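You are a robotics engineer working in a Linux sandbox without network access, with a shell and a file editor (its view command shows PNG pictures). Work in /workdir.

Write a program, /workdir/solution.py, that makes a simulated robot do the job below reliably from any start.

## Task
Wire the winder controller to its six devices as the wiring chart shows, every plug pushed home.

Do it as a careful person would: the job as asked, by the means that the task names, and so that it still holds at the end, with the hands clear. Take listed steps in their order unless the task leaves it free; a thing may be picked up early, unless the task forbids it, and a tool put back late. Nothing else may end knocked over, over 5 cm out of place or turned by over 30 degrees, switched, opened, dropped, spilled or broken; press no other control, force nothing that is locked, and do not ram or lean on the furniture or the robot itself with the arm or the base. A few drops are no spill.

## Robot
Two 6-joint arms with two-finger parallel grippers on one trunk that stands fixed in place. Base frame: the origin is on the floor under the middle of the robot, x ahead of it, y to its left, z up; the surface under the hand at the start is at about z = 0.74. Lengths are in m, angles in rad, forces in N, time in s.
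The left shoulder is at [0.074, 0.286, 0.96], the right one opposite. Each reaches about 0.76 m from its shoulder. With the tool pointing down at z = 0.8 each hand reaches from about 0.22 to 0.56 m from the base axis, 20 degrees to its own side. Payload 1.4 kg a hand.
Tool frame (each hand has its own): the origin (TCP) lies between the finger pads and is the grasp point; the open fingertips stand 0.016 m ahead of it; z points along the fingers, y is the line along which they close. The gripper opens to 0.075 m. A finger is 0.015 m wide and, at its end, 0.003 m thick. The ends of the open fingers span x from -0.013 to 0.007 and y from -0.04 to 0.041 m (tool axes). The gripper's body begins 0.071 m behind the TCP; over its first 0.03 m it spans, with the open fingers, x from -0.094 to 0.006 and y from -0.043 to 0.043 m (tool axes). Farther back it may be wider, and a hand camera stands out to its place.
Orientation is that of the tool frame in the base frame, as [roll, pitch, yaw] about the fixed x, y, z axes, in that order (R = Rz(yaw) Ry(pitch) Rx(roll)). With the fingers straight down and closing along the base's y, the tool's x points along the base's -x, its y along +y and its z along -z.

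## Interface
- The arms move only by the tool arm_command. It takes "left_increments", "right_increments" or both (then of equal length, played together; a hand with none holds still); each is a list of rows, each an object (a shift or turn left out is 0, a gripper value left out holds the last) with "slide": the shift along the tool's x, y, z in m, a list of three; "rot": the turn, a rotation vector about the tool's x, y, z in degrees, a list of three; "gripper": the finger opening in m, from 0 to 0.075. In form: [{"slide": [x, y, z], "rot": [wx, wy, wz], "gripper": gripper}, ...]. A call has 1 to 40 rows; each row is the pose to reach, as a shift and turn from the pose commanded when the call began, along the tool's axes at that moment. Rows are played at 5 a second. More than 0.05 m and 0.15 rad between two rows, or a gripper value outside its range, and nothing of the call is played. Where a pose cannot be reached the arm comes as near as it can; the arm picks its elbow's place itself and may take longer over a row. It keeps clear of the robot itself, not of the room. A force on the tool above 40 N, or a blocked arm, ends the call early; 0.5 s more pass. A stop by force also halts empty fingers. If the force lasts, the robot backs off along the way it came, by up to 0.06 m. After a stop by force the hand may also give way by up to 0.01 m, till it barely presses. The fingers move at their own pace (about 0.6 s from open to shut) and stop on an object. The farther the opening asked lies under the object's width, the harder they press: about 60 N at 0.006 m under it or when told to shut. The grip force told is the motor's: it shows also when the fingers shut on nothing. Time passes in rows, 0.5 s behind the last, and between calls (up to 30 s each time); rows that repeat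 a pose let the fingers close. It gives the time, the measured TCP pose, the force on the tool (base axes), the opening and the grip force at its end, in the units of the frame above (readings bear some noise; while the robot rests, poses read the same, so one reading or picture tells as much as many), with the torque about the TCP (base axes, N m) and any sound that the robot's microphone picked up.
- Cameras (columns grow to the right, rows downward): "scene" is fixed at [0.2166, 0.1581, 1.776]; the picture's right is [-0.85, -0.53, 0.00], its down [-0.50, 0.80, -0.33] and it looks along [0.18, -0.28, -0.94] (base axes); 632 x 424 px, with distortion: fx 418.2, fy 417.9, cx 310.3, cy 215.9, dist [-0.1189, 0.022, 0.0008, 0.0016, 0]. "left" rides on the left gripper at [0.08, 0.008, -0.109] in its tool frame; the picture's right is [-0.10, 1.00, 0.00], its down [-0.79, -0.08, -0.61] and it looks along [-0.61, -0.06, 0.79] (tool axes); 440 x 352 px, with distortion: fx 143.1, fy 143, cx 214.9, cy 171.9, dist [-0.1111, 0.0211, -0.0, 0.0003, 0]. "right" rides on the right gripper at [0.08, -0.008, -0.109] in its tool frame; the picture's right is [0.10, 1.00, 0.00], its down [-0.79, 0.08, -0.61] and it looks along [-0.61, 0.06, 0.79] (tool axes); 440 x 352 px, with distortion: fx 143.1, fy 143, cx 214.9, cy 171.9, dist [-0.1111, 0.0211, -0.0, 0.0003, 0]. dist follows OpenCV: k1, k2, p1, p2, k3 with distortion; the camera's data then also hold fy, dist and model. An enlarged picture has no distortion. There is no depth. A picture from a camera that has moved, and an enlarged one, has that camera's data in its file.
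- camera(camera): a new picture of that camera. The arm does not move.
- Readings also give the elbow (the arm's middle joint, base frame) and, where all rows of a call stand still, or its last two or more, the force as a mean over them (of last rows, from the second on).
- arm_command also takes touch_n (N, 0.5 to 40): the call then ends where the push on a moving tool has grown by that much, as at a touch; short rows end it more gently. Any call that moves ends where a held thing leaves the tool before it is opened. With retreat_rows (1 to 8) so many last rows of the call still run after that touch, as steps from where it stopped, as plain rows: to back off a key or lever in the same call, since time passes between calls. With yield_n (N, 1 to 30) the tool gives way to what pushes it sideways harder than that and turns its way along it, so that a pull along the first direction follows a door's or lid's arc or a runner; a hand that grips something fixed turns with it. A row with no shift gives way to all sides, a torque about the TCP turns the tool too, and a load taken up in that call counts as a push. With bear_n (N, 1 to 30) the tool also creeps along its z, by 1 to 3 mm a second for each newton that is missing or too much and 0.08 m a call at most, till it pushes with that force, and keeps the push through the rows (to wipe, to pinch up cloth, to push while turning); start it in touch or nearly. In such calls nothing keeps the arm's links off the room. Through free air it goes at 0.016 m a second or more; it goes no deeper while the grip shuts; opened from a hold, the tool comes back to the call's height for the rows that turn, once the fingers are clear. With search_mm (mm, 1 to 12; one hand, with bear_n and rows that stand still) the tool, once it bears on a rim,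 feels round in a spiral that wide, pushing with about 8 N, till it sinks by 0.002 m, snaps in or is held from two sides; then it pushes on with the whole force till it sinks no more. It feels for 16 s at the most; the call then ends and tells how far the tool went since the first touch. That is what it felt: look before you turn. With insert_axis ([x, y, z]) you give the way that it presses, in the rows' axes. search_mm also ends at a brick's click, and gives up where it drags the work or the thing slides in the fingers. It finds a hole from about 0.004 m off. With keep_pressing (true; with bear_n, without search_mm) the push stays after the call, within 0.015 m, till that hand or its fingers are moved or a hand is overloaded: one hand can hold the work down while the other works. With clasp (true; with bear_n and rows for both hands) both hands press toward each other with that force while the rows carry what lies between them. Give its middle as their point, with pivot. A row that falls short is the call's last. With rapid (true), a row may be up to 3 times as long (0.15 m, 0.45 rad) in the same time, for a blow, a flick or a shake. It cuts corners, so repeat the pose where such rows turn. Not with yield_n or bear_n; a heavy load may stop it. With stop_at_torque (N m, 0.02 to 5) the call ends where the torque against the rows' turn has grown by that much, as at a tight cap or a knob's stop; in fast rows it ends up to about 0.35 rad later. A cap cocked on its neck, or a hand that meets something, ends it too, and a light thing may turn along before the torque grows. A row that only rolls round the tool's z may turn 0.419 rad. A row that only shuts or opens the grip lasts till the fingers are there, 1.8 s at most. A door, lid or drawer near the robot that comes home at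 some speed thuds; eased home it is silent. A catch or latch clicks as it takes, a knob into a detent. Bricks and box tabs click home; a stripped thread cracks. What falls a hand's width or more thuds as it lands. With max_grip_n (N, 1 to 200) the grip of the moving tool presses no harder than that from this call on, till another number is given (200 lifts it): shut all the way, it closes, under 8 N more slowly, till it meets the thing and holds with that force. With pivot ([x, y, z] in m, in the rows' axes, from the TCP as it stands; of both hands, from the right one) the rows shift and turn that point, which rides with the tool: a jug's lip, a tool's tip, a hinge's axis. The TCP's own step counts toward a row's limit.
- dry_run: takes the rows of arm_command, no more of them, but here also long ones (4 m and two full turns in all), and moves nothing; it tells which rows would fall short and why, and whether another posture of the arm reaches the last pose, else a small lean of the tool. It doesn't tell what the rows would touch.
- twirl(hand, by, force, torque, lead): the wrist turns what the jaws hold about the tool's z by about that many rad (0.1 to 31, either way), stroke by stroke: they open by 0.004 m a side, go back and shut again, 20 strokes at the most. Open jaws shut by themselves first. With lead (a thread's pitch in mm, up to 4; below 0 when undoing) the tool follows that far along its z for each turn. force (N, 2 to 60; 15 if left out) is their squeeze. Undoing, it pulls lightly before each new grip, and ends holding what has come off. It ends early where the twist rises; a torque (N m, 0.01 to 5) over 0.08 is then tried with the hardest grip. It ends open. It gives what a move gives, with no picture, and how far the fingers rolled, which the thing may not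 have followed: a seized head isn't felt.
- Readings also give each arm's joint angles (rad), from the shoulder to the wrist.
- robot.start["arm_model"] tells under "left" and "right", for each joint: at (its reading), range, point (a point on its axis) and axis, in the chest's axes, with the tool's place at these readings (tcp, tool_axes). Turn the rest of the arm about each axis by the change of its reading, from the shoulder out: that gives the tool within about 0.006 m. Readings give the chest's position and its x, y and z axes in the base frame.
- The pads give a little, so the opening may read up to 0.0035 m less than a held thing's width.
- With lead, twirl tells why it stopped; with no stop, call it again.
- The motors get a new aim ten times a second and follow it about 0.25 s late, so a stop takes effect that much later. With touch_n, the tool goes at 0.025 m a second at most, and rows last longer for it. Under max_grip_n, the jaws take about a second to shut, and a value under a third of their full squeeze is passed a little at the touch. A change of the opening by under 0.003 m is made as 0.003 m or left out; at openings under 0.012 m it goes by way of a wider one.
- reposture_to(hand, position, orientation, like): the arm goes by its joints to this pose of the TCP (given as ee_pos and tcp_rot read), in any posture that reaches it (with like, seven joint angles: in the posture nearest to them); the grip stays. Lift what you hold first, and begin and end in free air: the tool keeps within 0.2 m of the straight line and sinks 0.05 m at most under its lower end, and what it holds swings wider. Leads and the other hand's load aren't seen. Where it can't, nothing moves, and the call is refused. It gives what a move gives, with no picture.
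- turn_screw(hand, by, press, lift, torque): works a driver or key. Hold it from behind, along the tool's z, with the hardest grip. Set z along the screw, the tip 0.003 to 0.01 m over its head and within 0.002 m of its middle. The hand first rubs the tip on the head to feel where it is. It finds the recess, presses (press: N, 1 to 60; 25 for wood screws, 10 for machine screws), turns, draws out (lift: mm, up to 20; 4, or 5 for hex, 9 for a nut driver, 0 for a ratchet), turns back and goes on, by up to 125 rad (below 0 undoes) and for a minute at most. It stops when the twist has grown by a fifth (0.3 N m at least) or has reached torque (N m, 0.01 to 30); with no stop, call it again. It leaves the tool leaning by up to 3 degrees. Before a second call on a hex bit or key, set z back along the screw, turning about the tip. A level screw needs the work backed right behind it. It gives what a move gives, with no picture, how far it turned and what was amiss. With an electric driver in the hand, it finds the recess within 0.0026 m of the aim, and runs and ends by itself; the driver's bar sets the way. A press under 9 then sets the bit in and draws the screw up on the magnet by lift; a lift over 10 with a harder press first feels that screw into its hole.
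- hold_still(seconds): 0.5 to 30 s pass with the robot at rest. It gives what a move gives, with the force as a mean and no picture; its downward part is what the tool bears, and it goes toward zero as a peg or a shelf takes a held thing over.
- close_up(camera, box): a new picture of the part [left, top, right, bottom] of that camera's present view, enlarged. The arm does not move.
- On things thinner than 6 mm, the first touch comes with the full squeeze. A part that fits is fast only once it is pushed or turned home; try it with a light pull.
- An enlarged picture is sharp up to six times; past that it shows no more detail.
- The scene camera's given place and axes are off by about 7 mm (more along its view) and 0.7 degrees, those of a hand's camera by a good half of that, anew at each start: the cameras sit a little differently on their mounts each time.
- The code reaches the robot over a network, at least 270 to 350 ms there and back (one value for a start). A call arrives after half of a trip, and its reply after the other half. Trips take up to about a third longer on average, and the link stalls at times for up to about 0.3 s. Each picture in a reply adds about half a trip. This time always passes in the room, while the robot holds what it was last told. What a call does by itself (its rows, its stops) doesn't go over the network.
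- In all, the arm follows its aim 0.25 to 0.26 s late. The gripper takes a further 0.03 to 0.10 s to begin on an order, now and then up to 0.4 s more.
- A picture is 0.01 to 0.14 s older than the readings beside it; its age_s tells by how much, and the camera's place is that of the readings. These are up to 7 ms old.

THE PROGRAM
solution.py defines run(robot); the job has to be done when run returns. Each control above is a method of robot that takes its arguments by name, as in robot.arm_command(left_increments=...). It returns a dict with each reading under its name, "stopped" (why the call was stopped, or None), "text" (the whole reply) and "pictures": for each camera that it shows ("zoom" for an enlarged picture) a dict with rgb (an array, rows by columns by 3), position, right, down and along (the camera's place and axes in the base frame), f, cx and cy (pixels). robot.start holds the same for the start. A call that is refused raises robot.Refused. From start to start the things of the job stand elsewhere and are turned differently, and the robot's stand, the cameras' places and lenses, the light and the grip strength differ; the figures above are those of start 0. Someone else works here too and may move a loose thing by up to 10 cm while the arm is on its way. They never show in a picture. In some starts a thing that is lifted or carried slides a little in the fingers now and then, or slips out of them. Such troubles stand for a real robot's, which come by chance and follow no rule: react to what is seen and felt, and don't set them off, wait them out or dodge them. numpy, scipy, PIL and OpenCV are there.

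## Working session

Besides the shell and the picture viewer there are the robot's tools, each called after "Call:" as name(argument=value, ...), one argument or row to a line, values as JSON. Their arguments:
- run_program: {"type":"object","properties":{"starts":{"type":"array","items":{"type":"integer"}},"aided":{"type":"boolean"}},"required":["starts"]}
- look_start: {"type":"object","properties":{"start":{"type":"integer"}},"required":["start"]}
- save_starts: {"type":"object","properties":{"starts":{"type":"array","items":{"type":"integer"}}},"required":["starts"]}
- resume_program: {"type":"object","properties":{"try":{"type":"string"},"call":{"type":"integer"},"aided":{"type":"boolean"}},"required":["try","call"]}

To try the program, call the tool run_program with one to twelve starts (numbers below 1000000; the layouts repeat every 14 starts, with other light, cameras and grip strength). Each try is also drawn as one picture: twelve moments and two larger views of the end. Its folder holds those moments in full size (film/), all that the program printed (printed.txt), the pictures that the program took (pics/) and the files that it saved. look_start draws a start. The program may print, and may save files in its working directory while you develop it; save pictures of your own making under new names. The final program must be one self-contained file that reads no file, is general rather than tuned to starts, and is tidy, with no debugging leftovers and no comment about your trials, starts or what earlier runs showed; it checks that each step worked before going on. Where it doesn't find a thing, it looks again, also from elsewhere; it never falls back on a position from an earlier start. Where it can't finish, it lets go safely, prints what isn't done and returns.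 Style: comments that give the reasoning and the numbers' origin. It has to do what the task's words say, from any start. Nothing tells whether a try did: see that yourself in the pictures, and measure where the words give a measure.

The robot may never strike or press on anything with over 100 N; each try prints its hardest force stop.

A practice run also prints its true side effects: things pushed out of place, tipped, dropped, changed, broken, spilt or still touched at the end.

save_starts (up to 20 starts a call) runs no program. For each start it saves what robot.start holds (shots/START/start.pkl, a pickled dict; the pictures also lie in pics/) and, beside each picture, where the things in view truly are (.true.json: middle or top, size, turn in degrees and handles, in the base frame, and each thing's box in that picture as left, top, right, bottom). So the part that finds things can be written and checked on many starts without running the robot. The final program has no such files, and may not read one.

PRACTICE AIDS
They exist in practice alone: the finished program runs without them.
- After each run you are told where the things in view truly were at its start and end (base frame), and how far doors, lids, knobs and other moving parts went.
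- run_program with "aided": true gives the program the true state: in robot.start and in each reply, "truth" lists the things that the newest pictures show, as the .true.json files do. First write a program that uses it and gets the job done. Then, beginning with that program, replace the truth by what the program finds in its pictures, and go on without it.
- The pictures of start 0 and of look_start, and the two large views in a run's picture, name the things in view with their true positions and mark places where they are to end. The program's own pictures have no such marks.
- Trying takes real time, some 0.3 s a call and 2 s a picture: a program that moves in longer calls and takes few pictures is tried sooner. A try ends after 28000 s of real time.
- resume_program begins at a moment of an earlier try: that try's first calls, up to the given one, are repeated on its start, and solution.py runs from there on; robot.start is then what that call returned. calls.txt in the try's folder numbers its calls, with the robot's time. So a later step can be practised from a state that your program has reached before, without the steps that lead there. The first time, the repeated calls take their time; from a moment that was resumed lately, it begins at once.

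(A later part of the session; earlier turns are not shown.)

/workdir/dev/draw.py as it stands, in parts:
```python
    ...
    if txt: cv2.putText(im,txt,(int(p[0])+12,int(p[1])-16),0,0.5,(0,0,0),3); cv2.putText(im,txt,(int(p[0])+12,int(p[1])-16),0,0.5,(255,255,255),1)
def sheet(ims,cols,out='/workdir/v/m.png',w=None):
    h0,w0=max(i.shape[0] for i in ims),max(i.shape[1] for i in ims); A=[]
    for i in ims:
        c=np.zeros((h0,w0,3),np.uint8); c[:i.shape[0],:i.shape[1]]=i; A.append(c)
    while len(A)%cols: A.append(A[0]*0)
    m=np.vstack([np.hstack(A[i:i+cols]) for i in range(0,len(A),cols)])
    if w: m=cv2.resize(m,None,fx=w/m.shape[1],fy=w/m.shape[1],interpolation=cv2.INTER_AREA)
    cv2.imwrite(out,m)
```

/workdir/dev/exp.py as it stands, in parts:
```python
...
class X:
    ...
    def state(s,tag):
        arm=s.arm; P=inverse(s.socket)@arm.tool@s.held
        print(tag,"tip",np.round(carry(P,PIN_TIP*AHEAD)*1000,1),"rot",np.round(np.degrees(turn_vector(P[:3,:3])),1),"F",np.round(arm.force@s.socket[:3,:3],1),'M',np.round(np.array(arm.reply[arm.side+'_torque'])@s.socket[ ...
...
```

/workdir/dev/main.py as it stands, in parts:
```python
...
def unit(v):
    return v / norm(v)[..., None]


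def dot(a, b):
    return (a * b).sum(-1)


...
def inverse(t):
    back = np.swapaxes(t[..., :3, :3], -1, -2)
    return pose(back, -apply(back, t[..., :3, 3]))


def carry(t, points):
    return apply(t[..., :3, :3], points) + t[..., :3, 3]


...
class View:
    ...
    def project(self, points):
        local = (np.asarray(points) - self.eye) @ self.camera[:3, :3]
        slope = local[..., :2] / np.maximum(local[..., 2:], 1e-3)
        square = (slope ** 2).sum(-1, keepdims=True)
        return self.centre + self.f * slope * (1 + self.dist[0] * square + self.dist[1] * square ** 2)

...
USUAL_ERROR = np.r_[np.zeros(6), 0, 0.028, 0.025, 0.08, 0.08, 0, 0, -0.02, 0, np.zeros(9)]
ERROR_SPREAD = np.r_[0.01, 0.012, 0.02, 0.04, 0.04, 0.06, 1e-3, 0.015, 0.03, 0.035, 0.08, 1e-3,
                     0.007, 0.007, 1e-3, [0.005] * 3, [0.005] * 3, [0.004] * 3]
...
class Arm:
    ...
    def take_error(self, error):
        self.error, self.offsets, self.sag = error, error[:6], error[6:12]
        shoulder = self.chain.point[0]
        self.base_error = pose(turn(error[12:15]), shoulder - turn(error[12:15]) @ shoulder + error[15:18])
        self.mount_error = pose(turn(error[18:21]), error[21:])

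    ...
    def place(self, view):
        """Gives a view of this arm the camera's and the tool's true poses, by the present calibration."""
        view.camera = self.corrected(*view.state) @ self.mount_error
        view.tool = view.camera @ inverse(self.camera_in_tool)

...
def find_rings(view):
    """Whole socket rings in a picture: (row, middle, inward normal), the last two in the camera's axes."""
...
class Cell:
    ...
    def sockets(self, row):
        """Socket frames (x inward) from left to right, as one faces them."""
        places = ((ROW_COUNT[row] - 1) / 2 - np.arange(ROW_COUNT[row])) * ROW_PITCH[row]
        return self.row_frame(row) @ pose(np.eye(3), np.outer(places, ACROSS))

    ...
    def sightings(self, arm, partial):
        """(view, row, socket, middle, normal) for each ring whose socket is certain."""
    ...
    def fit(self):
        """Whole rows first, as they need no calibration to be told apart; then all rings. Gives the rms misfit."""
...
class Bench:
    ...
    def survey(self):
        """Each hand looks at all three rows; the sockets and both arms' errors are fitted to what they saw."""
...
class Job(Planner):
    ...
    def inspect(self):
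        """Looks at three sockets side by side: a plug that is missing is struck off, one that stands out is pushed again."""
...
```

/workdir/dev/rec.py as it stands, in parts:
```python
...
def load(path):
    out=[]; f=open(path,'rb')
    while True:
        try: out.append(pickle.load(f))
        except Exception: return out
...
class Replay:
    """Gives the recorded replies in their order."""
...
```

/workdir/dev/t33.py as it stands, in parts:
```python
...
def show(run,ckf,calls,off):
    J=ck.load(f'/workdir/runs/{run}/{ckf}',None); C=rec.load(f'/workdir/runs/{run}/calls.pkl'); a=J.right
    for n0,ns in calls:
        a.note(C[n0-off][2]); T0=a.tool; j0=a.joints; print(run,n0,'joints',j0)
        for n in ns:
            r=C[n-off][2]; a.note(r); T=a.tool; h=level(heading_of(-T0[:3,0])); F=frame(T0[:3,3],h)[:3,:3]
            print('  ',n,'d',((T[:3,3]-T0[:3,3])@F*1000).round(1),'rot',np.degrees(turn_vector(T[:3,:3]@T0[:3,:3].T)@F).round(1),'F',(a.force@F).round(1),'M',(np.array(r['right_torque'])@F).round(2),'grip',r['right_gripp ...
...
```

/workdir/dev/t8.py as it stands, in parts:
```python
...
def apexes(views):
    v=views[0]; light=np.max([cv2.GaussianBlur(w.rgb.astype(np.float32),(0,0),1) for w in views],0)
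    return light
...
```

View /workdir/runs/032_start100/film.png

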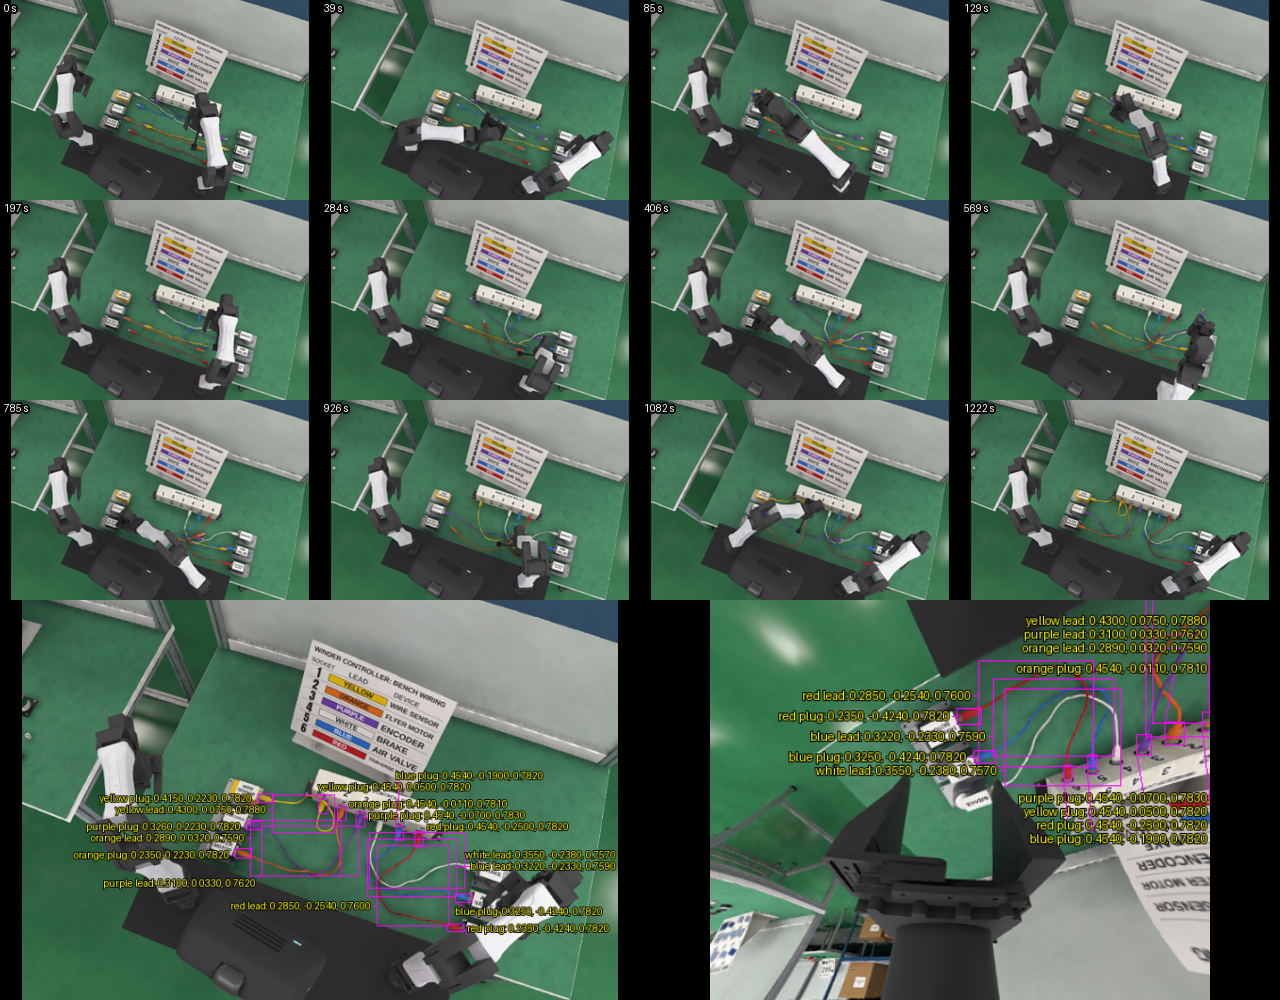

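```bash
cd /workdir; cat src/30_rings.py src/35_cell.py; python - <<'PY'
import json,glob
for n in (2,7):
    for f in sorted(glob.glob(f'shots/{n}/pics/*scene*.true.json'))[:1]:
        d=json.load(open(f)); print(f)
        print(str(d)[:1500])
PY
ls runs/032_start100 | head -50
```

```text
# ---- Sockets -----------------------------------------------------------------------------
CIRCLE = np.linspace(0, 2 * math.pi, 48, endpoint=False)


def ellipse_points(ellipse, scale):
    """Points round an OpenCV ellipse; scale may be an array, which adds a first axis."""
    middle, (a, b), angle = ellipse
    spokes = np.column_stack([a / 2 * np.cos(CIRCLE), b / 2 * np.sin(CIRCLE)]) @ turn(UP, rad(angle))[:2, :2].T
    return middle + np.multiply.outer(scale, spokes)


def ellipse_misfit(ellipse, points):
    middle, (a, b), angle = ellipse
    local = (points - middle) @ turn(UP, rad(angle))[:2, :2]
    return np.abs(np.hypot(local[:, 0] * 2 / a, local[:, 1] * 2 / b) - 1)


def ring_kind(grey, ellipse):
    """+1 for a controller's ring, -1 for a device's, else 0.

    The controller's is dark from 0.70 of its radius outward, on a light panel and round a dark hole.
    A device's is light from 0.52 of its radius outward, on a darker face and round a dark middle.
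    """
    hole, middle, inner, band, outer, rim, round_about = sample(
        grey, ellipse_points(ellipse, np.array([0.3, 0.43, 0.58, 0.76, 0.85, 1.09, 1.17])))
    if (np.mean(round_about > 1.4 * outer + 5) > 0.9 and np.mean(inner > 1.2 * outer + 5) > 0.85
            and np.median(hole) < 0.8 * np.median(inner)):
        return 1
    if (np.mean(band > 1.1 * rim + 5) > 0.8 and np.mean(band > 1.2 * middle + 5) > 0.9
            and np.median(inner) > 0.75 * np.median(band) and np.median(band) > 60):
        return -1
    return 0


def circle_pose(rays):
    """Middle and the two possible normals of the unit circle on whose cone the rays lie."""
    mean = unit(rays.mean(0))
    across = unit(np.cross(mean, ACROSS))
    axes = np.array([across, np.cross(mean, across), mean])
    local = rays @ axes.T
    size = local[:, 0].std()
    x, y = local[:, 0] / local[:, 2] / size, local[:, 1] / local[:, 2] / size
    a, b, c, d, e, f = np.linalg.svd(np.column_stack([x * x, x * y, y * y, x, y, np.ones_like(x)]))[2][-1]
    cone = np.array([[a, b / 2, d / 2 * size], [b / 2, c, e / 2 * size], [d / 2 * size, e / 2 * size, f * size ** 2]])
    (low, mid, high), vectors = np.linalg.eigh(cone * np.sign(a))
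    if not low < 0 < mid:
        return []
    along, wide = vectors[:, 0] * np.sign(vectors[2, 0]), vectors[:, 2]
    g, h = math.sqrt((high - mid) / (high - low)), math.sqrt((mid - low) / (high - low))
    return [((s * g * low * wide + h * high * along) @ axes / math.sqrt(-high * low), (s * g * wide + h * along) @ axes)
            for s in (1, -1)]


def find_rings(view):
    """Whole socket rings in a picture: (row, middle, inward normal), the last two in the camera's axes."""
    # The blue channel parts the white rings from the yellow device too.
    grey = cv2.GaussianBlur(view.rgb @ np.float32([0.2, 0.2, 0.6]), (0, 0), 0.7)
    found = []
    for threshold in range(25, 215, 12):
        for contour in cv2.findContours((grey > threshold).astype(np.uint8), cv2.RETR_LIST, cv2.CHAIN_APPROX_NONE)[0]:
            if 28 < len(contour) < 1000:
                ellipse = cv2.fitEllipse(contour)
                short, long = sorted(ellipse[1])
                if short > max(9, 0.35 * long) and \
                        ellipse_misfit(ellipse, contour[:, 0]).max() * short / 2 < 1 + 0.02 * short:
                    found.append((ring_kind(grey, ellipse), ellipse))
    rings, taken = [], []
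    # The light inside of a controller's ring looks like a device's ring, so the controller's come first.
    for kind, ellipse in sorted((item for item in found if item[0]), key=lambda item: -item[0]):
        if any(math.dist(ellipse[0], other) < min(ellipse[1]) / 2 for other in taken):
            continue
        taken.append(ellipse[0])
        for _ in range(2):
            spokes = ellipse_points(ellipse, np.linspace(0.84, 1.16, 33))
            slope = kind * np.gradient(sample(grey, spokes), axis=0)
            weight = np.maximum(slope - 0.5 * slope.max(0), 0)[..., None] + 1e-9
            edge = (spokes * weight).sum(0) / weight.sum(0)
            keep = np.ones(len(edge), bool)
            for _ in range(3):
                ellipse = cv2.fitEllipse(edge[keep].astype(np.float32))
                misfit = ellipse_misfit(ellipse, edge)
                keep = misfit < max(3 * np.median(misfit), 0.005)
        poses = circle_pose(view.rays(edge[keep]))
        if not poses or not view.inside(edge, 2).all():
            continue
        # Sockets are level, which settles the normal; where it points tells the row.
        middle, normal = min(poses, key=lambda item: abs(view.camera[2, :3] @ item[1]))
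        inward = view.camera[:3, :3] @ normal
        row = "controller" if inward[0] > 0.8 else "left" if inward[1] > 0.8 else "right" if inward[1] < -0.8 else None
        if row and (kind > 0) == (row == "controller") and abs(inward[2]) < 0.25:
            middle = middle * RING_RADIUS[row]
            if abs(carry(view.camera, middle)[2] - SOCKET_Z) < 0.045:
                rings.append((row, middle, normal))
    return rings


def find_apexes(views):
    """Lines of sight to the two fingertips, from pictures of them before different backgrounds."""
    view = views[0]
    light = np.max([cv2.GaussianBlur(other.rgb.max(2), (0, 0), 0.8) for other in views], 0)
    apexes = carry(view.tool, finger_apexes(view.width))
    millimetre = 0.001 / view.pixel_size(apexes[0])
    # The fingers are the dark things that come in from the picture's lower edge.
    finger, background = np.percentile(light, [5, 60])
    dark = cv2.morphologyEx((light < finger + 0.25 * (background - finger)).astype(np.uint8), cv2.MORPH_OPEN,
                            np.ones((3, 3)))
    labels = cv2.connectedComponents(dark)[1]
    rows, columns = np.nonzero(np.isin(labels, labels[-1]) & (dark > 0))
    pixels = []
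    for column, row in view.project(apexes):
        near = np.hypot(columns - column, rows - row) < 15 * millimetre
        if not near.any():
            return None
        end = near & (rows < rows[near].min() + 1.5 * millimetre)
        pixels.append([columns[end].mean(), rows[near].min() - 0.5])
    return view.rays(pixels)


class Cell:
    """The twelve sockets, fitted together with both arms' errors to all rings seen.

    A row of sockets is a straight level line, given by its middle's x and y and its inward heading, and by
    how much blur changes its rings' size.
    """

    def __init__(self, arms):
        self.arms = arms
        self.rows, self.views, self.apexes = {}, [], {}

    def row_frame(self, row):
        x, y, heading, _ = self.rows[row]
        return pose(turn(UP, heading), [x, y, SOCKET_Z])

    def sockets(self, row):
        """Socket frames (x inward) from left to right, as one faces them."""
        places = ((ROW_COUNT[row] - 1) / 2 - np.arange(ROW_COUNT[row])) * ROW_PITCH[row]
        return self.row_frame(row) @ pose(np.eye(3), np.outer(places, ACROSS))

    def add(self, view):
        """Takes in the rings of a view; tells the rows that it shows whole."""
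        view.rings, whole = find_rings(view), []
        for row, count in ROW_COUNT.items():
            rings = [ring for ring in view.rings if ring[0] == row]
            if len(rings) == count:
                whole.append(row)
                middle, normal = np.mean([ring[1:] for ring in rings], 0)
                self.rows.setdefault(row, [*carry(view.camera, middle)[:2], heading_of(view.camera[:3, :3] @ normal), 0])
        self.views.append(view)
        return whole

    def sightings(self, arm, partial):
        """(view, row, socket, middle, normal) for each ring whose socket is certain."""
        found = []
        for view in (view for view in self.views if view.arm is arm):
            for row in self.rows:
                sockets = self.sockets(row)
                rings = sorted((ring for ring in view.rings if ring[0] == row),
                               key=lambda ring: -carry(view.camera, ring[1]) @ sockets[0, :3, 1])
                for k, (_, middle, normal) in enumerate(rings):
                    distances = norm(sockets[:, :3, 3] - carry(view.camera, middle))
                    if len(rings) == len(sockets):
                        found.append((view, row, k, middle, normal))
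                    elif partial and distances.min() < 0.02:
                        found.append((view, row, distances.argmin(), middle, normal))
        return found

    def misfits(self, numbers, seen):
        """Takes the numbers on. The unit is a usual misfit: 0.5 mm across the line of sight, 2 mm along it, 2 degrees."""
        *errors, rows = np.split(numbers, len(USUAL_ERROR) * np.arange(1, len(self.arms) + 1))
        self.rows = dict(zip(self.rows, rows.reshape(-1, 4)))
        for arm, error in zip(self.arms, errors):
            arm.take_error(error)
        frames = {row: self.sockets(row) for row in self.rows}
        parts = [(error - USUAL_ERROR) / ERROR_SPREAD for error in errors]
        parts.append(np.array([row[3] for row in self.rows.values()]) / 0.01)
        for arm, (*state, rows, sockets, middles, normals) in seen.items():
            cameras = arm.corrected(*state) @ arm.mount_error
            local = inverse(cameras) @ [frames[row][k] for row, k in zip(rows, sockets)]
            miss, sight = local[:, :3, 3] - middles * [[1 + self.rows[row][3]] for row in rows], unit(middles)
            parts += [(miss - 0.75 * sight * dot(sight, miss)[:, None]) / 0.0005, np.cross(local[:, :3, 0], normals) / rad(2)]
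        for arm, (apexes, rays) in self.apexes.items():
            parts.append((unit(carry(inverse(arm.camera_in_tool), apexes)) - rays) / 0.001)
        return np.concatenate([part.ravel() for part in parts])

    def fit(self):
        """Whole rows first, as they need no calibration to be told apart; then all rings. Gives the rms misfit."""
        for partial in (False, True):
            seen = {arm: [np.array(column) for column in zip(*((*view.state, *rest) for view, *rest in found))]
                    for arm in self.arms if (found := self.sightings(arm, partial))}
            numbers = fit_numbers(lambda numbers: self.misfits(numbers, seen),
                                  np.concatenate([*(arm.error for arm in self.arms), *self.rows.values()]), 5)
            misfits = self.misfits(numbers, seen)
            for view in self.views:
                view.arm.place(view)
        return float(np.sqrt(np.mean(misfits ** 2)))


shots/2/pics/000_scene.true.json
{'time_s': 0.0, 'things': [{'name': 'orange lead', 'centre': [0.286, -0.022, 0.743], 'corners': [[0.277, -0.229, 0.748], [0.296, 0.185, 0.748], [0.296, 0.185, 0.748], [0.277, -0.229, 0.748]], 'top_z': 0.748, 'box': [252, 280, 439, 304]}, {'name': 'orange plug', 'centre': [0.298, 0.212, 0.748], 'size': [0.017, 0.017, 0.056], 'yaw': -3.0, 'tilt': 91, 'foot_top_z': [0.74, 0.757], 'box': [227, 299, 253, 309]}, {'name': 'orange plug', 'centre': [0.275, -0.256, 0.748], 'size': [0.017, 0.017, 0.056], 'yaw': 177.0, 'tilt': 91, 'foot_top_z': [0.74, 0.757], 'box': [438, 273, 464, 283]}, {'name': 'purple lead', 'centre': [0.41, -0.134, 0.744], 'corners': [[0.374, -0.337, 0.748], [0.457, 0.067, 0.748], [0.457, 0.067, 0.748], [0.374, -0.337, 0.748]], 'top_z': 0.748, 'box': [295, 226, 473, 238]}, {'name': 'purple plug',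 'centre': [0.46, 0.094, 0.748], 'size': [0.017, 0.017, 0.056], 'yaw': -8.0, 'tilt': 91, 'foot_top_z': [0.736, 0.76], 'box': [271, 223, 295, 231]}, {'name': 'purple plug', 'centre': [0.375, -0.364, 0.748], 'size': [0.017, 0.017, 0.056], 'yaw': -177.0, 'tilt': 91, 'foot_top_z': [0.736, 0.76], 'box': [473, 226, 496, 235]}, {'name': 'yellow lead', 'centre': [0.305, -0.154, 0.743], 'corners': [[0.316, -0.361, 0.748], [0.316, -0.361, 0.748], [0.296, 0.053, 0.748], [0.296, 0.053, 0.748]], 'top_z': 0.748, 'box': [313, 253, 490, 293]}, {'name': 'yellow plug', 'centre': [0.297, 0.08, 0.748], 'size': [0.017, 0.017, 0.056], 'yaw': -1.0, 'tilt': 91, 'foot_top_z': [0.74, 0.757], 'box': [
shots/7/pics/000_scene.true.json
{'time_s': 0.0, 'things': [{'name': 'orange lead', 'centre': [0.258, -0.034, 0.743], 'corners': [[0.252, -0.241, 0.748], [0.252, -0.241, 0.748], [0.265, 0.173, 0.748], [0.265, 0.173, 0.748]], 'top_z': 0.748, 'box': [226, 148, 261, 287]}, {'name': 'orange plug', 'centre': [0.265, 0.2, 0.748], 'size': [0.017, 0.017, 0.056], 'yaw': -2.0, 'tilt': 91, 'foot_top_z': [0.74, 0.757], 'box': [221, 136, 229, 149]}, {'name': 'orange plug', 'centre': [0.251, -0.268, 0.748], 'size': [0.017, 0.017, 0.056], 'yaw': 178.0, 'tilt': 91, 'foot_top_z': [0.74, 0.757], 'box': [257, 286, 268, 312]}, {'name': 'purple lead', 'centre': [0.426, -0.168, 0.744], 'corners': [[0.419, -0.374, 0.748], [0.453, 0.037, 0.748], [0.453, 0.037, 0.748], [0.419, -0.374, 0.748]], 'top_z': 0.748, 'box': [311, 174, 358, 322]}, {'name': 'purple plug', 'centre': [0.455, 0.064, 0.748], 'size': [0.017, 0.017, 0.056], 'yaw': -5.0, 'tilt': 91, 'foot_top_z': [0.74, 0.757], 'box': [305, 152, 311, 160]}, {'name': 'purple plug', 'centre': [0.422, -0.401, 0.748], 'size': [0.017, 0.017, 0.056], 'yaw': -174.0, 'tilt': 91, 'foot_top_z':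 [0.74, 0.757], 'box': [356, 321, 373, 346]}, {'name': 'yellow lead', 'centre': [0.294, -0.146, 0.743], 'corners': [[0.301, -0.353, 0.748], [0.301, -0.353, 0.748], [0.286, 0.061, 0.748], [0.286, 0.061, 0.748]], 'top_z': 0.748, 'box': [243, 177, 299, 328]}, {'name': 'yellow plug', 'centre': [0.285, 0.088, 0.748], 'size': [0.017, 0.017, 0.056], 'yaw': 2.0, 'tilt': 91, 'foot_top_z': [0.74, 0.757], 'box': [
calls.pkl
calls.txt
end.ck
film
film.png
log.txt
pics
printed.txt
s0.ck
s1.ck
s10.ck
s11.ck
s12.ck
s13.ck
s14.ck
s15.ck
s16.ck
s17.ck
s18.ck
s19.ck
s2.ck
s20.ck
s21.ck
s22.ck
s23.ck
s24.ck
s25.ck
s26.ck
s27.ck
s28.ck
s29.ck
s3.ck
s4.ck
s5.ck
s6.ck
s7.ck
s8.ck
s9.ck
solution.py
views.pkl
```

```bash
cd /workdir; cat dev/rec.py; ls runs/032_start100/pics | head -40; grep -n "survey" runs/0[23]*/log.txt | cut -c1-220
```

```text
import pickle,sys,time,zlib
class Rec:
    """Records every call and reply."""
    def __init__(s,robot,name='calls.pkl'):
        s._r=robot; s.start=robot.start; s.Refused=robot.Refused; s.n=0; s._f=open(name,'wb'); pickle.dump(('start',{},robot.start,0),s._f)
    def __getattr__(s,k):
        if k.startswith('__'): raise AttributeError(k)
        def f(**kw):
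            t=time.time(); r=getattr(s._r,k)(**kw); s.n+=1
            pickle.dump((k,kw,r,time.time()-t),s._f); s._f.flush(); return r
        return f
def load(path):
    out=[]; f=open(path,'rb')
    while True:
        try: out.append(pickle.load(f))
        except Exception: return out
def quiet():
    sys.stdout=open('log.txt','w',buffering=1)
class Replay:
    """Gives the recorded replies in their order."""
    class Refused(Exception): pass
    def __init__(s,path,n=0):
        s._c=load(path); s.start=s._c[0][2]; s.n=n
    def __getattr__(s,k):
        if k.startswith('_'): raise AttributeError(k)
        def f(**kw):
            s.n+=1; assert s._c[s.n][0]==k,(s.n,k,s._c[s.n][0]); return s._c[s.n][2]
        return f
000_left.json
000_left.png
000_right.json
000_right.png
000_scene.json
000_scene.png
003_zoom.json
003_zoom.png
004_zoom.json
004_zoom.png
007_zoom.json
007_zoom.png
008_zoom.json
008_zoom.png
011_zoom.json
011_zoom.png
012_zoom.json
012_zoom.png
014_zoom.json
014_zoom.png
017_zoom.json
017_zoom.png
021_zoom.json
021_zoom.png
024_zoom.json
024_zoom.png
026_zoom.json
026_zoom.png
027_zoom.json
027_zoom.png
030_zoom.json
030_zoom.png
031_zoom.json
031_zoom.png
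033_zoom.json
033_zoom.png
035_zoom.json
035_zoom.png
037_zoom.json
037_zoom.png
runs/020_start0/log.txt:1:survey: misfit 0.58 {'controller': [0.568, -0.103, -0.008, -0.003], 'right': [0.42, -0.442, -1.586, -0.005], 'left': [0.425, 0.238, 1.574, -0.002]}
runs/020_start0/log.txt:2:checkpoint survey after call 28
runs/020_start5/log.txt:1:survey: misfit 0.64 {'controller': [0.525, -0.059, -0.013, -0.005], 'right': [0.375, -0.401, -1.587, -0.001], 'left': [0.384, 0.284, 1.574, 0.002]}
runs/020_start5/log.txt:2:checkpoint survey after call 28
runs/023_start15/log.txt:1:survey: misfit 0.62 {'controller': [0.515, -0.107, -0.02, -0.006], 'right': [0.364, -0.446, -1.593, -0.005], 'left': [0.375, 0.236, 1.558, 0.002]}
runs/023_start15/log.txt:148:survey: misfit 0.64 {'controller': [0.515, -0.106, -0.018, -0.006], 'right': [0.364, -0.445, -1.591, -0.004], 'left': [0.375, 0.236, 1.557, 0.002]}
runs/023_start18/log.txt:1:survey: misfit 0.50 {'controller': [0.575, -0.103, -0.007, 0.003], 'right': [0.428, -0.441, -1.582, -0.013], 'left': [0.432, 0.238, 1.568, -0.012]}
runs/023_start18/log.txt:154:survey: misfit 0.54 {'controller': [0.575, -0.102, -0.006, 0.004], 'right': [0.429, -0.441, -1.58, -0.014], 'left': [0.432, 0.238, 1.57, -0.012]}
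runs/024_start17/log.txt:1:survey: misfit 0.53 {'controller': [0.512, -0.053, -0.004, 0.005], 'right': [0.366, -0.394, -1.576, -0.011], 'left': [0.368, 0.287, 1.571, -0.015]}
runs/024_start24/log.txt:1:survey: misfit 0.47 {'controller': [0.517, -0.105, -0.007, -0.005], 'right': [0.371, -0.446, -1.586, -0.005], 'left': [0.373, 0.238, 1.57, -0.003]}
runs/030_start101/log.txt:1:survey: misfit 0.48 {'controller': [0.512, -0.054, -0.011, -0.007], 'right': [0.366, -0.394, -1.585, -0.003], 'left': [0.37, 0.287, 1.575, -0.001]}
runs/030_start105/log.txt:1:survey: misfit 0.54 {'controller': [0.468, -0.099, -0.0, -0.01], 'right': [0.323, -0.44, -1.576, 0.001], 'left': [0.322, 0.243, 1.571, 0.008]}
runs/031_start107/log.txt:1:survey: misfit 0.48 {'controller': [0.474, -0.106, -0.013, -0.009], 'right': [0.326, -0.446, -1.585, -0.004], 'left': [0.33, 0.238, 1.565, 0.004]}
runs/031_start98/log.txt:1:survey: misfit 0.59 {'controller': [0.568, -0.103, -0.003, -0.002], 'right': [0.42, -0.444, -1.583, -0.004], 'left': [0.424, 0.239, 1.584, -0.004]}
runs/032_start100/log.txt:1:survey: misfit 1.46 {'controller': [0.482, -0.104, 0.016, -0.008], 'right': [0.335, -0.45, -1.564, -0.001], 'left': [0.336, 0.241, 1.643, 0.002]}
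runs/032_start108/log.txt:1:survey: misfit 0.55 {'controller': [0.516, -0.105, -0.006, -0.004], 'right': [0.369, -0.445, -1.583, -0.009], 'left': [0.372, 0.236, 1.572, -0.004]}
runs/032_start112/log.txt:1:survey: misfit 0.68 {'controller': [0.569, -0.104, -0.013, -0.003], 'right': [0.42, -0.443, -1.592, -0.004], 'left': [0.427, 0.238, 1.569, 0.004]}
runs/032_start119/log.txt:1:survey: misfit 0.42 {'controller': [0.468, -0.101, -0.005, -0.008], 'right': [0.322, -0.441, -1.578, -0.004], 'left': [0.322, 0.241, 1.569, -0.0]}
```

```bash
cd /workdir/dev; cat > t63.py <<'PY'
from devrun import *
import main
main.DEBUG=lambda *a,**k:None
run=sys.argv[1]
R=rec.Replay(f'/workdir/runs/{run}/calls.pkl',0)
J=Job(R); J.survey()
C=J.cell
ims=[]
for arm in J.arms:
    print(arm.side,'error/spread',np.round((arm.error-USUAL_ERROR)/ERROR_SPREAD,1))
    if arm in C.apexes:
        ap,rays=C.apexes[arm]; print(' apex',np.round((unit(carry(inverse(arm.camera_in_tool),ap))-rays)/0.001,1).tolist())
    for view,row,k,middle,normal in C.sightings(arm,True):
        local=inverse(view.camera)@C.sockets(row)[k]
        miss=local[:3,3]-middle*(1+C.rows[row][3]); s=unit(middle)
        print('  view',C.views.index(view),row,k,'across',np.round((miss-s*dot(s,miss))*1000,1),'along',round(dot(s,miss)*1000,1),'normal',np.round(np.degrees(np.cross(local[:3,0],normal)),1))
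for i,v in enumerate(C.views):
    im=v.rgb.astype(np.uint8)[...,::-1].copy()
    for row,m,n in v.rings:
        p=v.project(carry(v.camera,m)); cv2.circle(im,tuple(int(x) for x in p),3,(0,0,255),-1)
    im=cv2.resize(im,(440,352)); cv2.putText(im,f'{i} {v.arm.side}',(5,20),0,0.6,(0,255,255),2); ims.append(im)
while len(ims)%4: ims.append(0*ims[0])
cv2.imwrite('/workdir/v/m.png',np.vstack([np.hstack(ims[i:i+4]) for i in range(0,len(ims),4)]))
PY
python t63.py 032_start100
```

```text
survey: misfit 1.46 {'controller': [0.482, -0.104, 0.016, -0.008], 'right': [0.335, -0.45, -1.564, -0.001], 'left': [0.336, 0.241, 1.643, 0.002]}
left error/spread [ -0.5   0.8  -3.5   0.3  -1.6   1.    0.   -0.5  -2.2   1.2   0.9  -0.   -0.3 -12.9   0.   -0.3   1.   -6.7   4.   -0.2   0.    0.6  -0.8   0.1]
 apex [[1.0, -0.3, -0.3], [-0.7, 0.1, -0.2]]
  view 7 right 0 across [-0.5 -0.9 -0.1] along -5.1 normal [ 1.3 -0.4  0.2]
  view 7 right 1 across [-0.2 -0.6 -0.2] along 1.2 normal [ 0.2 -0.9  0. ]
  view 7 right 2 across [ 0.2 -0.1 -0.1] along 1.4 normal [ 0.2 -0.3  0. ]
  view 8 controller 0 across [ 1.2  0.5 -0.7] along 0.4 normal [ 0.2 -0.3 -0.1]
  view 8 controller 1 across [ 0.5  0.3 -0. ] along -0.1 normal [ 0.4 -0.6 -0.2]
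  view 8 controller 2 across [-0.1  0.4  0.3] along 0.7 normal [ 0.1 -0.7 -0.1]
  view 8 controller 3 across [-0.4  0.6  0.4] along 1.1 normal [ 0.5 -0.6 -0.3]
  view 8 controller 4 across [-0.4  0.7  0.4] along 1.4 normal [ 0.1 -1.7 -0.1]
  view 8 controller 5 across [-0.1  0.8  0.5] along 5.8 normal [-0.5 -2.3  0.1]
  view 9 left 0 across [-0.7  2.8  1.5] along 0.9 normal [ 3.3 -0.5 -1.1]
  view 9 left 1 across [0.3 0.9 0.3] along 1.8 normal [ 3.1 -0.7 -0.9]
  view 9 left 2 across [ 2.6 -1.6 -0. ] along 5.3 normal [ 2.6 -1.2 -0.3]
  view 10 left 0 across [ 0.1 -0.1 -0.1] along -7.6 normal [ 2.  -0.8 -1.5]
  view 10 left 1 across [-0.7 -1.9 -0.6] along -7.1 normal [ 2.  -0.5 -1.6]
  view 10 left 2 across [-0.1 -4.1 -1.1] along -5.3 normal [ 1.6 -1.7 -0.7]
right error/spread [-0.8 -0.5  0.7 -1.5 -0.2  0.5  0.  -0.8  1.  -0.4 -0.2 -0.  -0.9  0.9 -0.1  0.3 -1.   0.2 -0.3 -0.  -0.3  0.4  0.1  1.6]
 apex [[-0.3, -0.1, 0.1], [0.2, 0.1, 0.1]]
  view 0 controller 0 across [-0.  -0.1 -0.1] along -0.1 normal [-0.6  0.1 -0. ]
  view 0 controller 1 across [-0.1 -0.1 -0.1] along -1.8 normal [-0.4  0.6 -0. ]
  view 0 controller 2 across [-0.1 -0.1 -0.1] along -0.7 normal [-0.4 -0.1 -0. ]
  view 0 controller 3 across [-0.1 -0.1 -0.1] along -0.6 normal [-0.   0.1 -0. ]
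  view 0 controller 4 across [-0.  -0.1 -0. ] along -0.1 normal [-0.2  0.1 -0. ]
  view 0 controller 5 across [ 0.1 -0.1 -0. ] along -0.2 normal [-0.3 -0.3  0. ]
  view 1 controller 0 across [0.1 0.5 0.1] along 0.1 normal [-0.4  1.3 -0.4]
  view 1 controller 1 across [0.  0.3 0.1] along -0.9 normal [-0.3  1.  -0.3]
  view 1 controller 2 across [0.  0.1 0. ] along -1.5 normal [-0.2  0.8 -0.2]
  view 1 controller 3 across [ 0.1 -0.1 -0. ] along -0.8 normal [-0.6  0.7 -0.3]
  view 1 controller 4 across [ 0.1 -0.2 -0.1] along -1.1 normal [-0.4 -0.1 -0.1]
  view 1 controller 5 across [ 0.2 -0.4 -0.1] along 0.2 normal [-0.7 -0.5 -0.2]
  view 2 right 0 across [0.3 0.2 0.1] along -0.2 normal [-0.   0.9 -0.2]
  view 2 right 1 across [0.2 0.2 0.1] along 1.8 normal [ 0.2  1.  -0.2]
  view 2 right 2 across [-0.4  0.3 -0.1] along 0.7 normal [ 0.1 -0.1  0. ]
  view 3 right 0 across [-0.3 -0.3 -0. ] along -0.5 normal [-0.1  0.8 -0.3]
  view 3 right 1 across [0.3 0.1 0.1] along 0.9 normal [-0.4  1.3 -0.6]
  view 3 right 2 across [0.2 0.1 0.2] along -0.8 normal [-0.   0.4 -0.1]
  view 4 left 0 across [ 0.4 -0.6 -0.5] along -1.3 normal [-0.2 -3.4  0.1]
  view 4 left 1 across [-0.9  0.1  0.2] along 1.6 normal [-0.3 -3.6  0.2]
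  view 4 left 2 across [0.  1.  0.6] along 8.7 normal [-0.2 -3.4  0.1]
```

View /workdir/v/m.png

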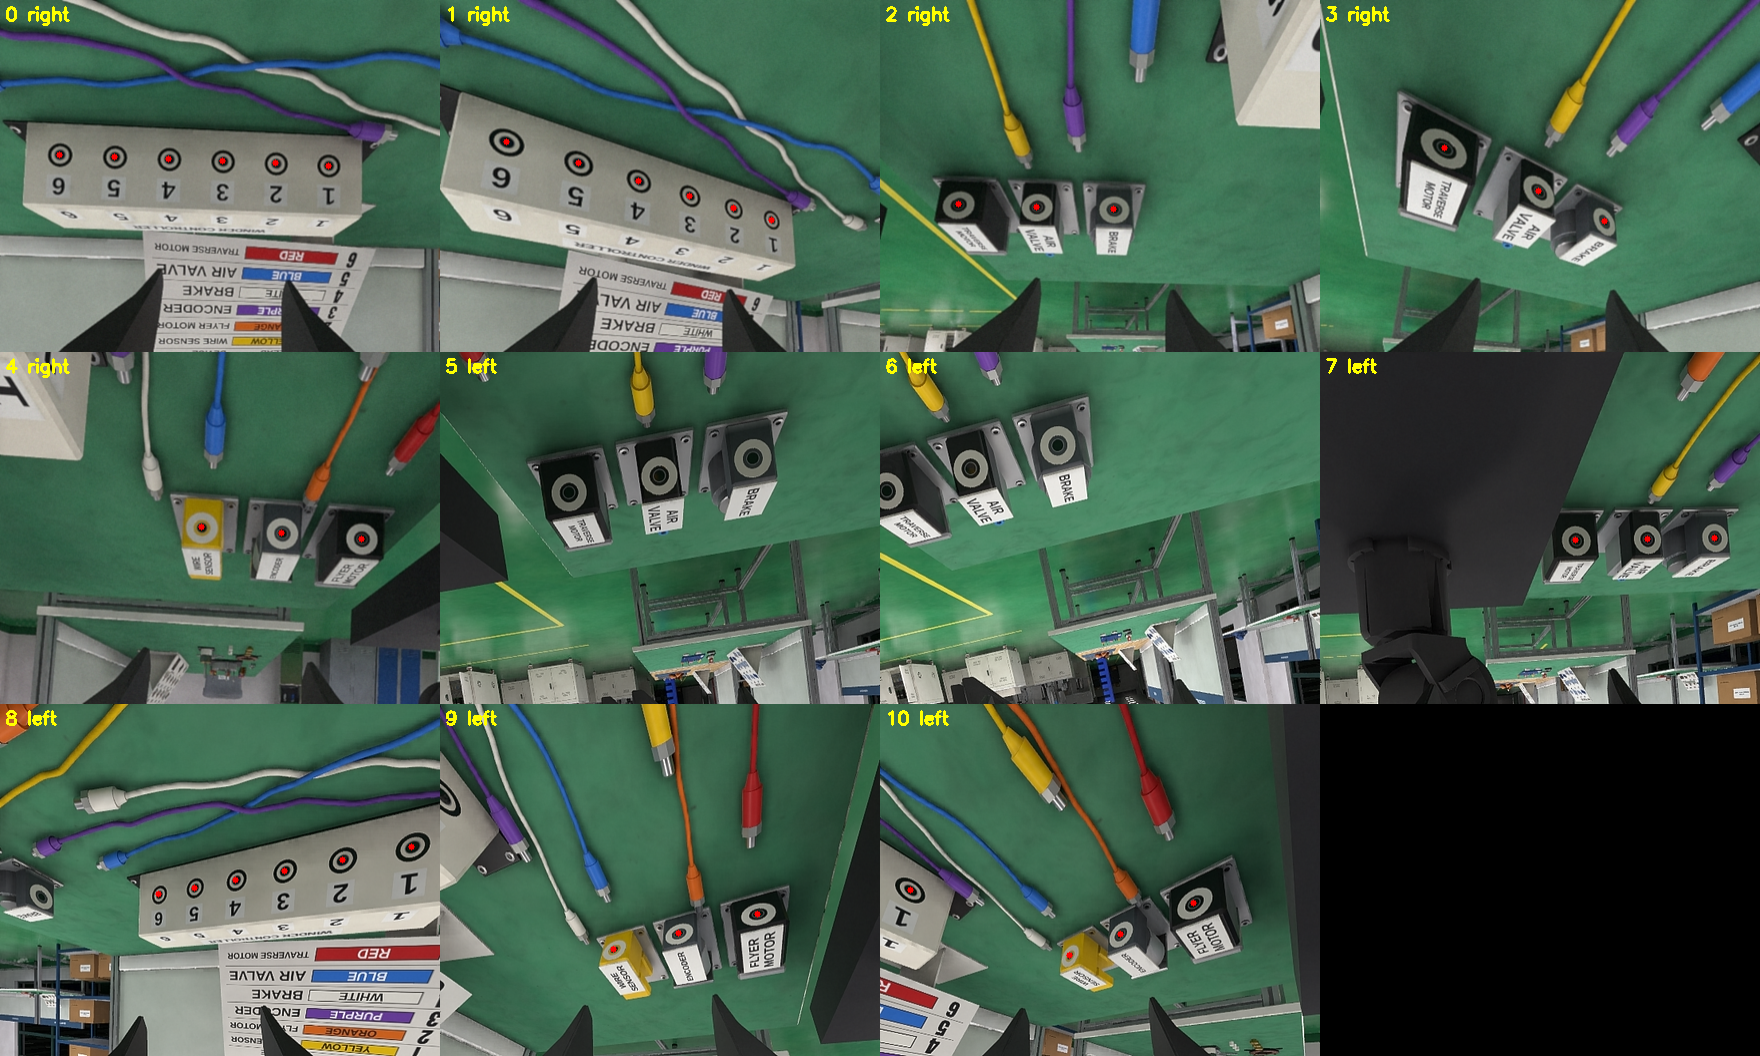

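```bash
cd /workdir/dev; python t61.py 032_start100 1 40 | cut -c1-260; cat t61.py
```

```text
1 left 5 1.8 [0.25  0.461 1.   ] [-0.667  0.077  0.     1.665  1.395  1.587 -0.141] [2.3 0.  1.5] 0.075   []
2 right 7 4.0 [ 0.35  -0.068  0.94 ] [ 0.876 -0.007  0.     2.155  0.351  2.187  0.665] [ 0.4 -0.9  1.6] 0.075   []
3 close_up
4 close_up
5 right 4 6.8 [ 0.37  -0.14   0.934] [ 0.506 -0.127  0.     2.248  0.316  1.669  0.129] [-0.2  0.5 -2. ] 0.075   []
6 close_up
7 close_up
8 right 16 11.9 [ 0.401 -0.315  0.932] [0.168 0.349 0.    1.648 1.293 2.257 1.785] [-4.1 -1.3 -2. ] 0.075   []
9 close_up
10 close_up
11 right 5 14.8 [ 0.289 -0.369  0.927] [-0.075 -0.375  0.     2.384  0.745  2.08   0.873] [3.3 1.9 1.9] 0.075   []
12 close_up
13 right 21 20.4 [0.382 0.052 0.968] [ 0.667  0.384  0.     1.567  0.572  0.923 -0.696] [-6.4 -3.5 -1.9] 0.075   []
14 close_up
15 right 19 25.6 [ 0.253 -0.462  1.001] [-0.66   0.096  0.     1.644  1.407  1.592 -0.138] [-2.4  2.2 -1.9] 0.075   []
16 left 19 30.3 [ 0.31  -0.18   0.989] [ 0.984  0.518  0.     1.332  0.499  1.115 -0.391] [-5.   8.3 -3.7] 0.075   []
17 close_up
18 left 3 32.3 [ 0.414 -0.181  0.984] [ 0.819  0.887  0.     0.717  0.812  1.005 -0.534] [-4.2  4.3 -1.8] 0.075   []
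19 close_up
20 left 7 35.2 [ 0.153 -0.186  0.985] [1.377 0.258 0.    1.733 0.257 1.564 0.017] [ 2.7 -4.   0.6] 0.075   []
21 close_up
22 close_up
23 left 9 38.9 [ 0.316 -0.073  0.949] [1.114 0.22  0.    1.897 0.274 2.115 0.586] [-1.8  1.5  0.6] 0.075   []
24 close_up
25 close_up
26 left 14 43.6 [0.32  0.169 0.955] [0.55  0.148 0.    1.754 1.377 1.96  1.888] [ 2.9 -3.2  0.6] 0.075   []
27 close_up
28 close_up
29 left 4 46.4 [0.276 0.141 0.941] [0.876 0.079 0.    1.936 1.309 2.197 1.899] [ 2.1 -3.1  1.1] 0.075   []
30 close_up
31 left 11 53.1 [0.24  0.456 1.001] [-0.588  0.169  0.     1.607  1.522  1.719 -0.12 ] [-2.9 -3.8 -3.6] 0.075   []
32 close_up
33 left 10 56.7 [0.276 0.073 0.976] [0.778 0.319 0.    1.464 1.393 1.686 0.712] [-4.7  5.  -3.9] 0.075   []
34 close_up
35 left 5 59.5 [ 0.203 -0.108  0.984] [1.248 0.649 0.    0.93  1.389 1.77  0.653] [-3.  10.1 -4.7] 0.075   []
36 close_up
37 left 21 68.6 [0.246 0.459 0.999] [-0.599  0.176  0.     1.599  1.503  1.693 -0.141] [ 0.1 -0.3 -1.1] 0.075   []
38 right 20 73.6 [0.392 0.168 0.804] [ 0.894  1.082  0.     0.927  0.679  1.22  -0.602] [ -8.4 -10.2   1.6] 0.0451   []
39 close_up
import rec,sys,numpy as np
np.set_printoptions(precision=3,suppress=True,linewidth=220)
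C=rec.load(f'/workdir/runs/{sys.argv[1]}/calls.pkl')
for i in range(int(sys.argv[2]),int(sys.argv[3])):
    k,kw,r,t=C[i]
    if k=='arm_command':
        side=list(kw)[0].split('_')[0]
        print(i,side,len(kw[side+'_increments']),r['time'],np.array(r[side+'_ee_pos']),np.array(r[side+'_joint angles']),np.array(r[side+'_wrist_force']),r[side+'_gripper_width'],r.get('heard',''),(r['stopped'] or '')[:80],[r[q] for q in r if 'reach' in q])
    else: print(i,k)
```

```bash
cd /workdir/dev; cat > t64.py <<'PY'
from devrun import *
import main,inspect
main.DEBUG=lambda *a,**k:None
run=sys.argv[1]
R=rec.Replay(f'/workdir/runs/{run}/calls.pkl',0)
J=Job(R); J.survey()
C=J.cell
src=inspect.getsource(main.find_rings).replace('< 0.045','< 0.2').replace('< 0.25:','< 0.4:')
exec(src,main.__dict__)
for arm in J.arms: arm.take_error(USUAL_ERROR)
for i,v in enumerate(C.views):
    v.arm.place(v); v.rings=main.find_rings(v)
    print(i,v.arm.side,np.round(v.state[1],2),np.round(v.state[2],1))
    for row,m,n in v.rings: print('     ',row,np.round(carry(v.camera,m),3),np.round(v.camera[:3,:3]@n,3))
pickle.dump([(v.arm.side,v.state,v.rings) for v in C.views],open('/tmp/v100.pkl','wb'))
print(C.fit(),C.rows)
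for arm in J.arms:
    print(arm.side,'error/spread',np.round((arm.error-USUAL_ERROR)/ERROR_SPREAD,1))
    if arm in C.apexes:
        ap,rays=C.apexes[arm]; print(' apex',np.round((unit(carry(inverse(arm.camera_in_tool),ap))-rays)/0.001,1).tolist())
    for view,row,k,middle,normal in C.sightings(arm,True):
        local=inverse(view.camera)@C.sockets(row)[k]
        miss=local[:3,3]-middle*(1+C.rows[row][3]); s=unit(middle)
        if arm.side=='left': print('  view',C.views.index(view),row,k,'across',np.round((miss-s*dot(s,miss))*1000,1),'along',round(dot(s,miss)*1000,1),'normal',np.round(np.degrees(np.cross(local[:3,0],normal)),1))
PY
python t64.py 032_start100
```

```text
survey: misfit 1.46 {'controller': [0.482, -0.104, 0.016, -0.008], 'right': [0.335, -0.45, -1.564, -0.001], 'left': [0.336, 0.241, 1.643, 0.002]}
0 right [ 0.88 -0.01  2.15  0.35  2.19  0.66] [ 1.  1.  1. -1.  1. -1.]
      controller [0.462 0.04  0.771] [ 0.999  0.044 -0.014]
      controller [ 0.466 -0.02   0.774] [ 0.999  0.051 -0.019]
      controller [ 0.468 -0.081  0.778] [ 0.999  0.04  -0.018]
      controller [ 0.47  -0.141  0.781] [ 0.999  0.042 -0.025]
      controller [ 0.472 -0.202  0.785] [ 0.999  0.043 -0.021]
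      controller [ 0.475 -0.262  0.788] [ 0.999  0.036 -0.019]
1 right [ 0.51 -0.13  2.25  0.32  1.67  0.13] [-1. -1. -1.  1. -1. -1.]
      controller [ 0.473 -0.259  0.783] [ 0.999  0.036 -0.015]
      controller [ 0.468 -0.138  0.777] [ 0.998  0.056 -0.02 ]
      controller [ 0.471 -0.199  0.779] [ 0.999  0.043 -0.022]
      controller [ 0.462 -0.017  0.772] [ 0.998  0.061 -0.025]
      controller [ 0.465 -0.077  0.774] [ 0.998  0.059 -0.028]
      controller [0.459 0.043 0.77 ] [ 0.997  0.068 -0.024]
2 right [0.17 0.35 1.65 1.29 2.26 1.78] [-1.  1. -1.  1. -1.  1.]
      right [ 0.228 -0.445  0.798] [ 0.039 -0.999  0.004]
      right [ 0.407 -0.438  0.786] [ 0.057 -0.998  0.004]
      right [ 0.318 -0.44   0.793] [ 0.058 -0.998  0.001]
3 right [-0.08 -0.38  2.38  0.74  2.08  0.87] [-1. -1.  1. -1. -1. -1.]
      right [ 0.224 -0.443  0.787] [ 0.047 -0.999  0.002]
      right [ 0.405 -0.436  0.777] [ 0.053 -0.999  0.004]
      right [ 0.314 -0.439  0.783] [ 0.065 -0.998  0.01 ]
4 right [ 0.67  0.38  1.57  0.57  0.92 -0.7 ] [ 1.  1. -1.  1. -1. -1.]
      left [0.235 0.223 0.777] [-0.038  0.999 -0.023]
      left [0.324 0.229 0.777] [-0.035  0.999 -0.02 ]
      left [0.414 0.231 0.779] [-0.038  0.999 -0.022]
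5 left [ 0.98  0.52  1.33  0.5   1.12 -0.39] [ 1.  1. -1.  1. -1. -1.]
      right [ 0.414 -0.4    0.728] [ 0.012 -0.993 -0.115]
6 left [ 0.82  0.89  0.72  0.81  1.   -0.53] [-1.  1. -1.  1. -1. -1.]
      right [ 0.39  -0.392  0.712] [-0.    -0.988 -0.154]
7 left [1.38 0.26 1.73 0.26 1.56 0.02] [ 1. -1.  1. -1.  1.  1.]
      right [ 0.26  -0.42   0.762] [ 0.015 -0.997 -0.071]
      right [ 0.35  -0.419  0.76 ] [ 0.004 -0.997 -0.073]
      right [ 0.444 -0.421  0.757] [ 0.014 -0.996 -0.091]
8 left [1.11 0.22 1.9  0.27 2.12 0.59] [-1.  1. -1.  1.  1.  1.]
      controller [0.479 0.03  0.772] [ 0.999  0.019 -0.045]
      controller [0.477 0.089 0.779] [ 0.999  0.026 -0.043]
      controller [ 0.48  -0.03   0.765] [ 0.999  0.019 -0.041]
      controller [ 0.482 -0.149  0.75 ] [ 0.999  0.001 -0.043]
      controller [ 0.481 -0.089  0.758] [ 0.999  0.02  -0.049]
      controller [ 0.481 -0.207  0.745] [ 0.999 -0.01  -0.031]
      right [ 0.434 -0.404  0.72 ] [ 0.014 -0.992 -0.125]
9 left [0.55 0.15 1.75 1.38 1.96 1.89] [-1.   0.1 -1.   1.  -1.   1. ]
      left [0.226 0.273 0.8  ] [-0.007  0.998  0.066]
      left [0.316 0.276 0.791] [-0.003  0.998  0.07 ]
      left [0.406 0.276 0.784] [0.011 0.997 0.079]
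10 left [0.88 0.08 1.94 1.31 2.2  1.9 ] [ 1. -1.  1. -1.  1.  1.]
      controller [0.473 0.092 0.772] [ 0.999  0.006 -0.052]
      left [0.24  0.28  0.802] [-0.003  0.995  0.095]
      left [0.332 0.283 0.796] [-0.011  0.995  0.094]
      left [0.422 0.283 0.791] [0.015 0.994 0.106]
1.478992027647236 {'controller': array([ 0.4778, -0.1026,  0.0127, -0.0087]), 'right': array([ 0.3336, -0.4458, -1.5659, -0.0019]), 'left': array([0.3329, 0.2413, 1.6367, 0.0011])}
left error/spread [ -0.2  -0.1  -2.9   0.3  -1.4   1.    0.   -0.6  -1.5   0.8   3.9  -0.   -1.3 -13.1   0.   -0.3   0.9  -6.4   5.1  -1.5  -0.4   0.9  -0.6   0.1]
 apex [[0.7, 0.0, -0.2], [-0.6, -0.2, -0.2]]
  view 7 right 0 across [-0.5 -0.8 -0.1] along -3.9 normal [ 1.7 -0.4  0.2]
  view 7 right 1 across [-0.2 -0.6 -0.2] along 2.3 normal [ 0.6 -0.9  0.1]
  view 7 right 2 across [ 0.4 -0.2 -0.2] along 2.5 normal [ 0.5 -0.3  0.1]
  view 8 controller 0 across [ 1.1  0.3 -0.7] along 0.2 normal [ 0.6 -0.5 -0.3]
  view 8 controller 1 across [ 0.3  0.2 -0. ] along -0.0 normal [ 0.8 -0.9 -0.4]
  view 8 controller 2 across [-0.3  0.4  0.3] along 1.1 normal [ 0.5 -0.9 -0.3]
  view 8 controller 3 across [-0.4  0.6  0.5] along 1.8 normal [ 0.9 -0.8 -0.5]
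  view 8 controller 4 across [-0.2  0.8  0.5] along 2.3 normal [ 0.6 -1.9 -0.3]
  view 8 controller 5 across [0.4 0.9 0.6] along 6.9 normal [-0.1 -2.5 -0. ]
  view 8 right 0 across [-0.7  0.1 -0.4] along -3.7 normal [ 0.1 -0.5  0.1]
  view 9 left 0 across [-0.6  2.9  1.5] along 1.2 normal [ 3.8 -0.6 -1.3]
  view 9 left 1 across [0.4 1.  0.3] along 2.0 normal [ 3.6 -0.7 -1.1]
  view 9 left 2 across [ 2.8 -1.5  0. ] along 5.6 normal [ 3.1 -1.3 -0.5]
  view 10 left 0 across [ 0.1 -0.2 -0.2] along -7.9 normal [ 2.4 -1.  -1.8]
  view 10 left 1 across [-0.7 -1.6 -0.5] along -7.6 normal [ 2.5 -0.6 -2. ]
  view 10 left 2 across [-0.2 -3.4 -0.9] along -5.9 normal [ 2.1 -1.8 -1.1]
right error/spread [-0.3 -0.7  1.3 -1.8 -0.2  0.6  0.  -0.6  1.4 -0.1  0.6 -0.  -0.8  0.3 -0.   0.3 -0.9  0.8  0.2 -0.9 -0.5  0.5  0.2  1.5]
 apex [[-0.8, 0.1, 0.2], [0.6, -0.1, 0.2]]
```

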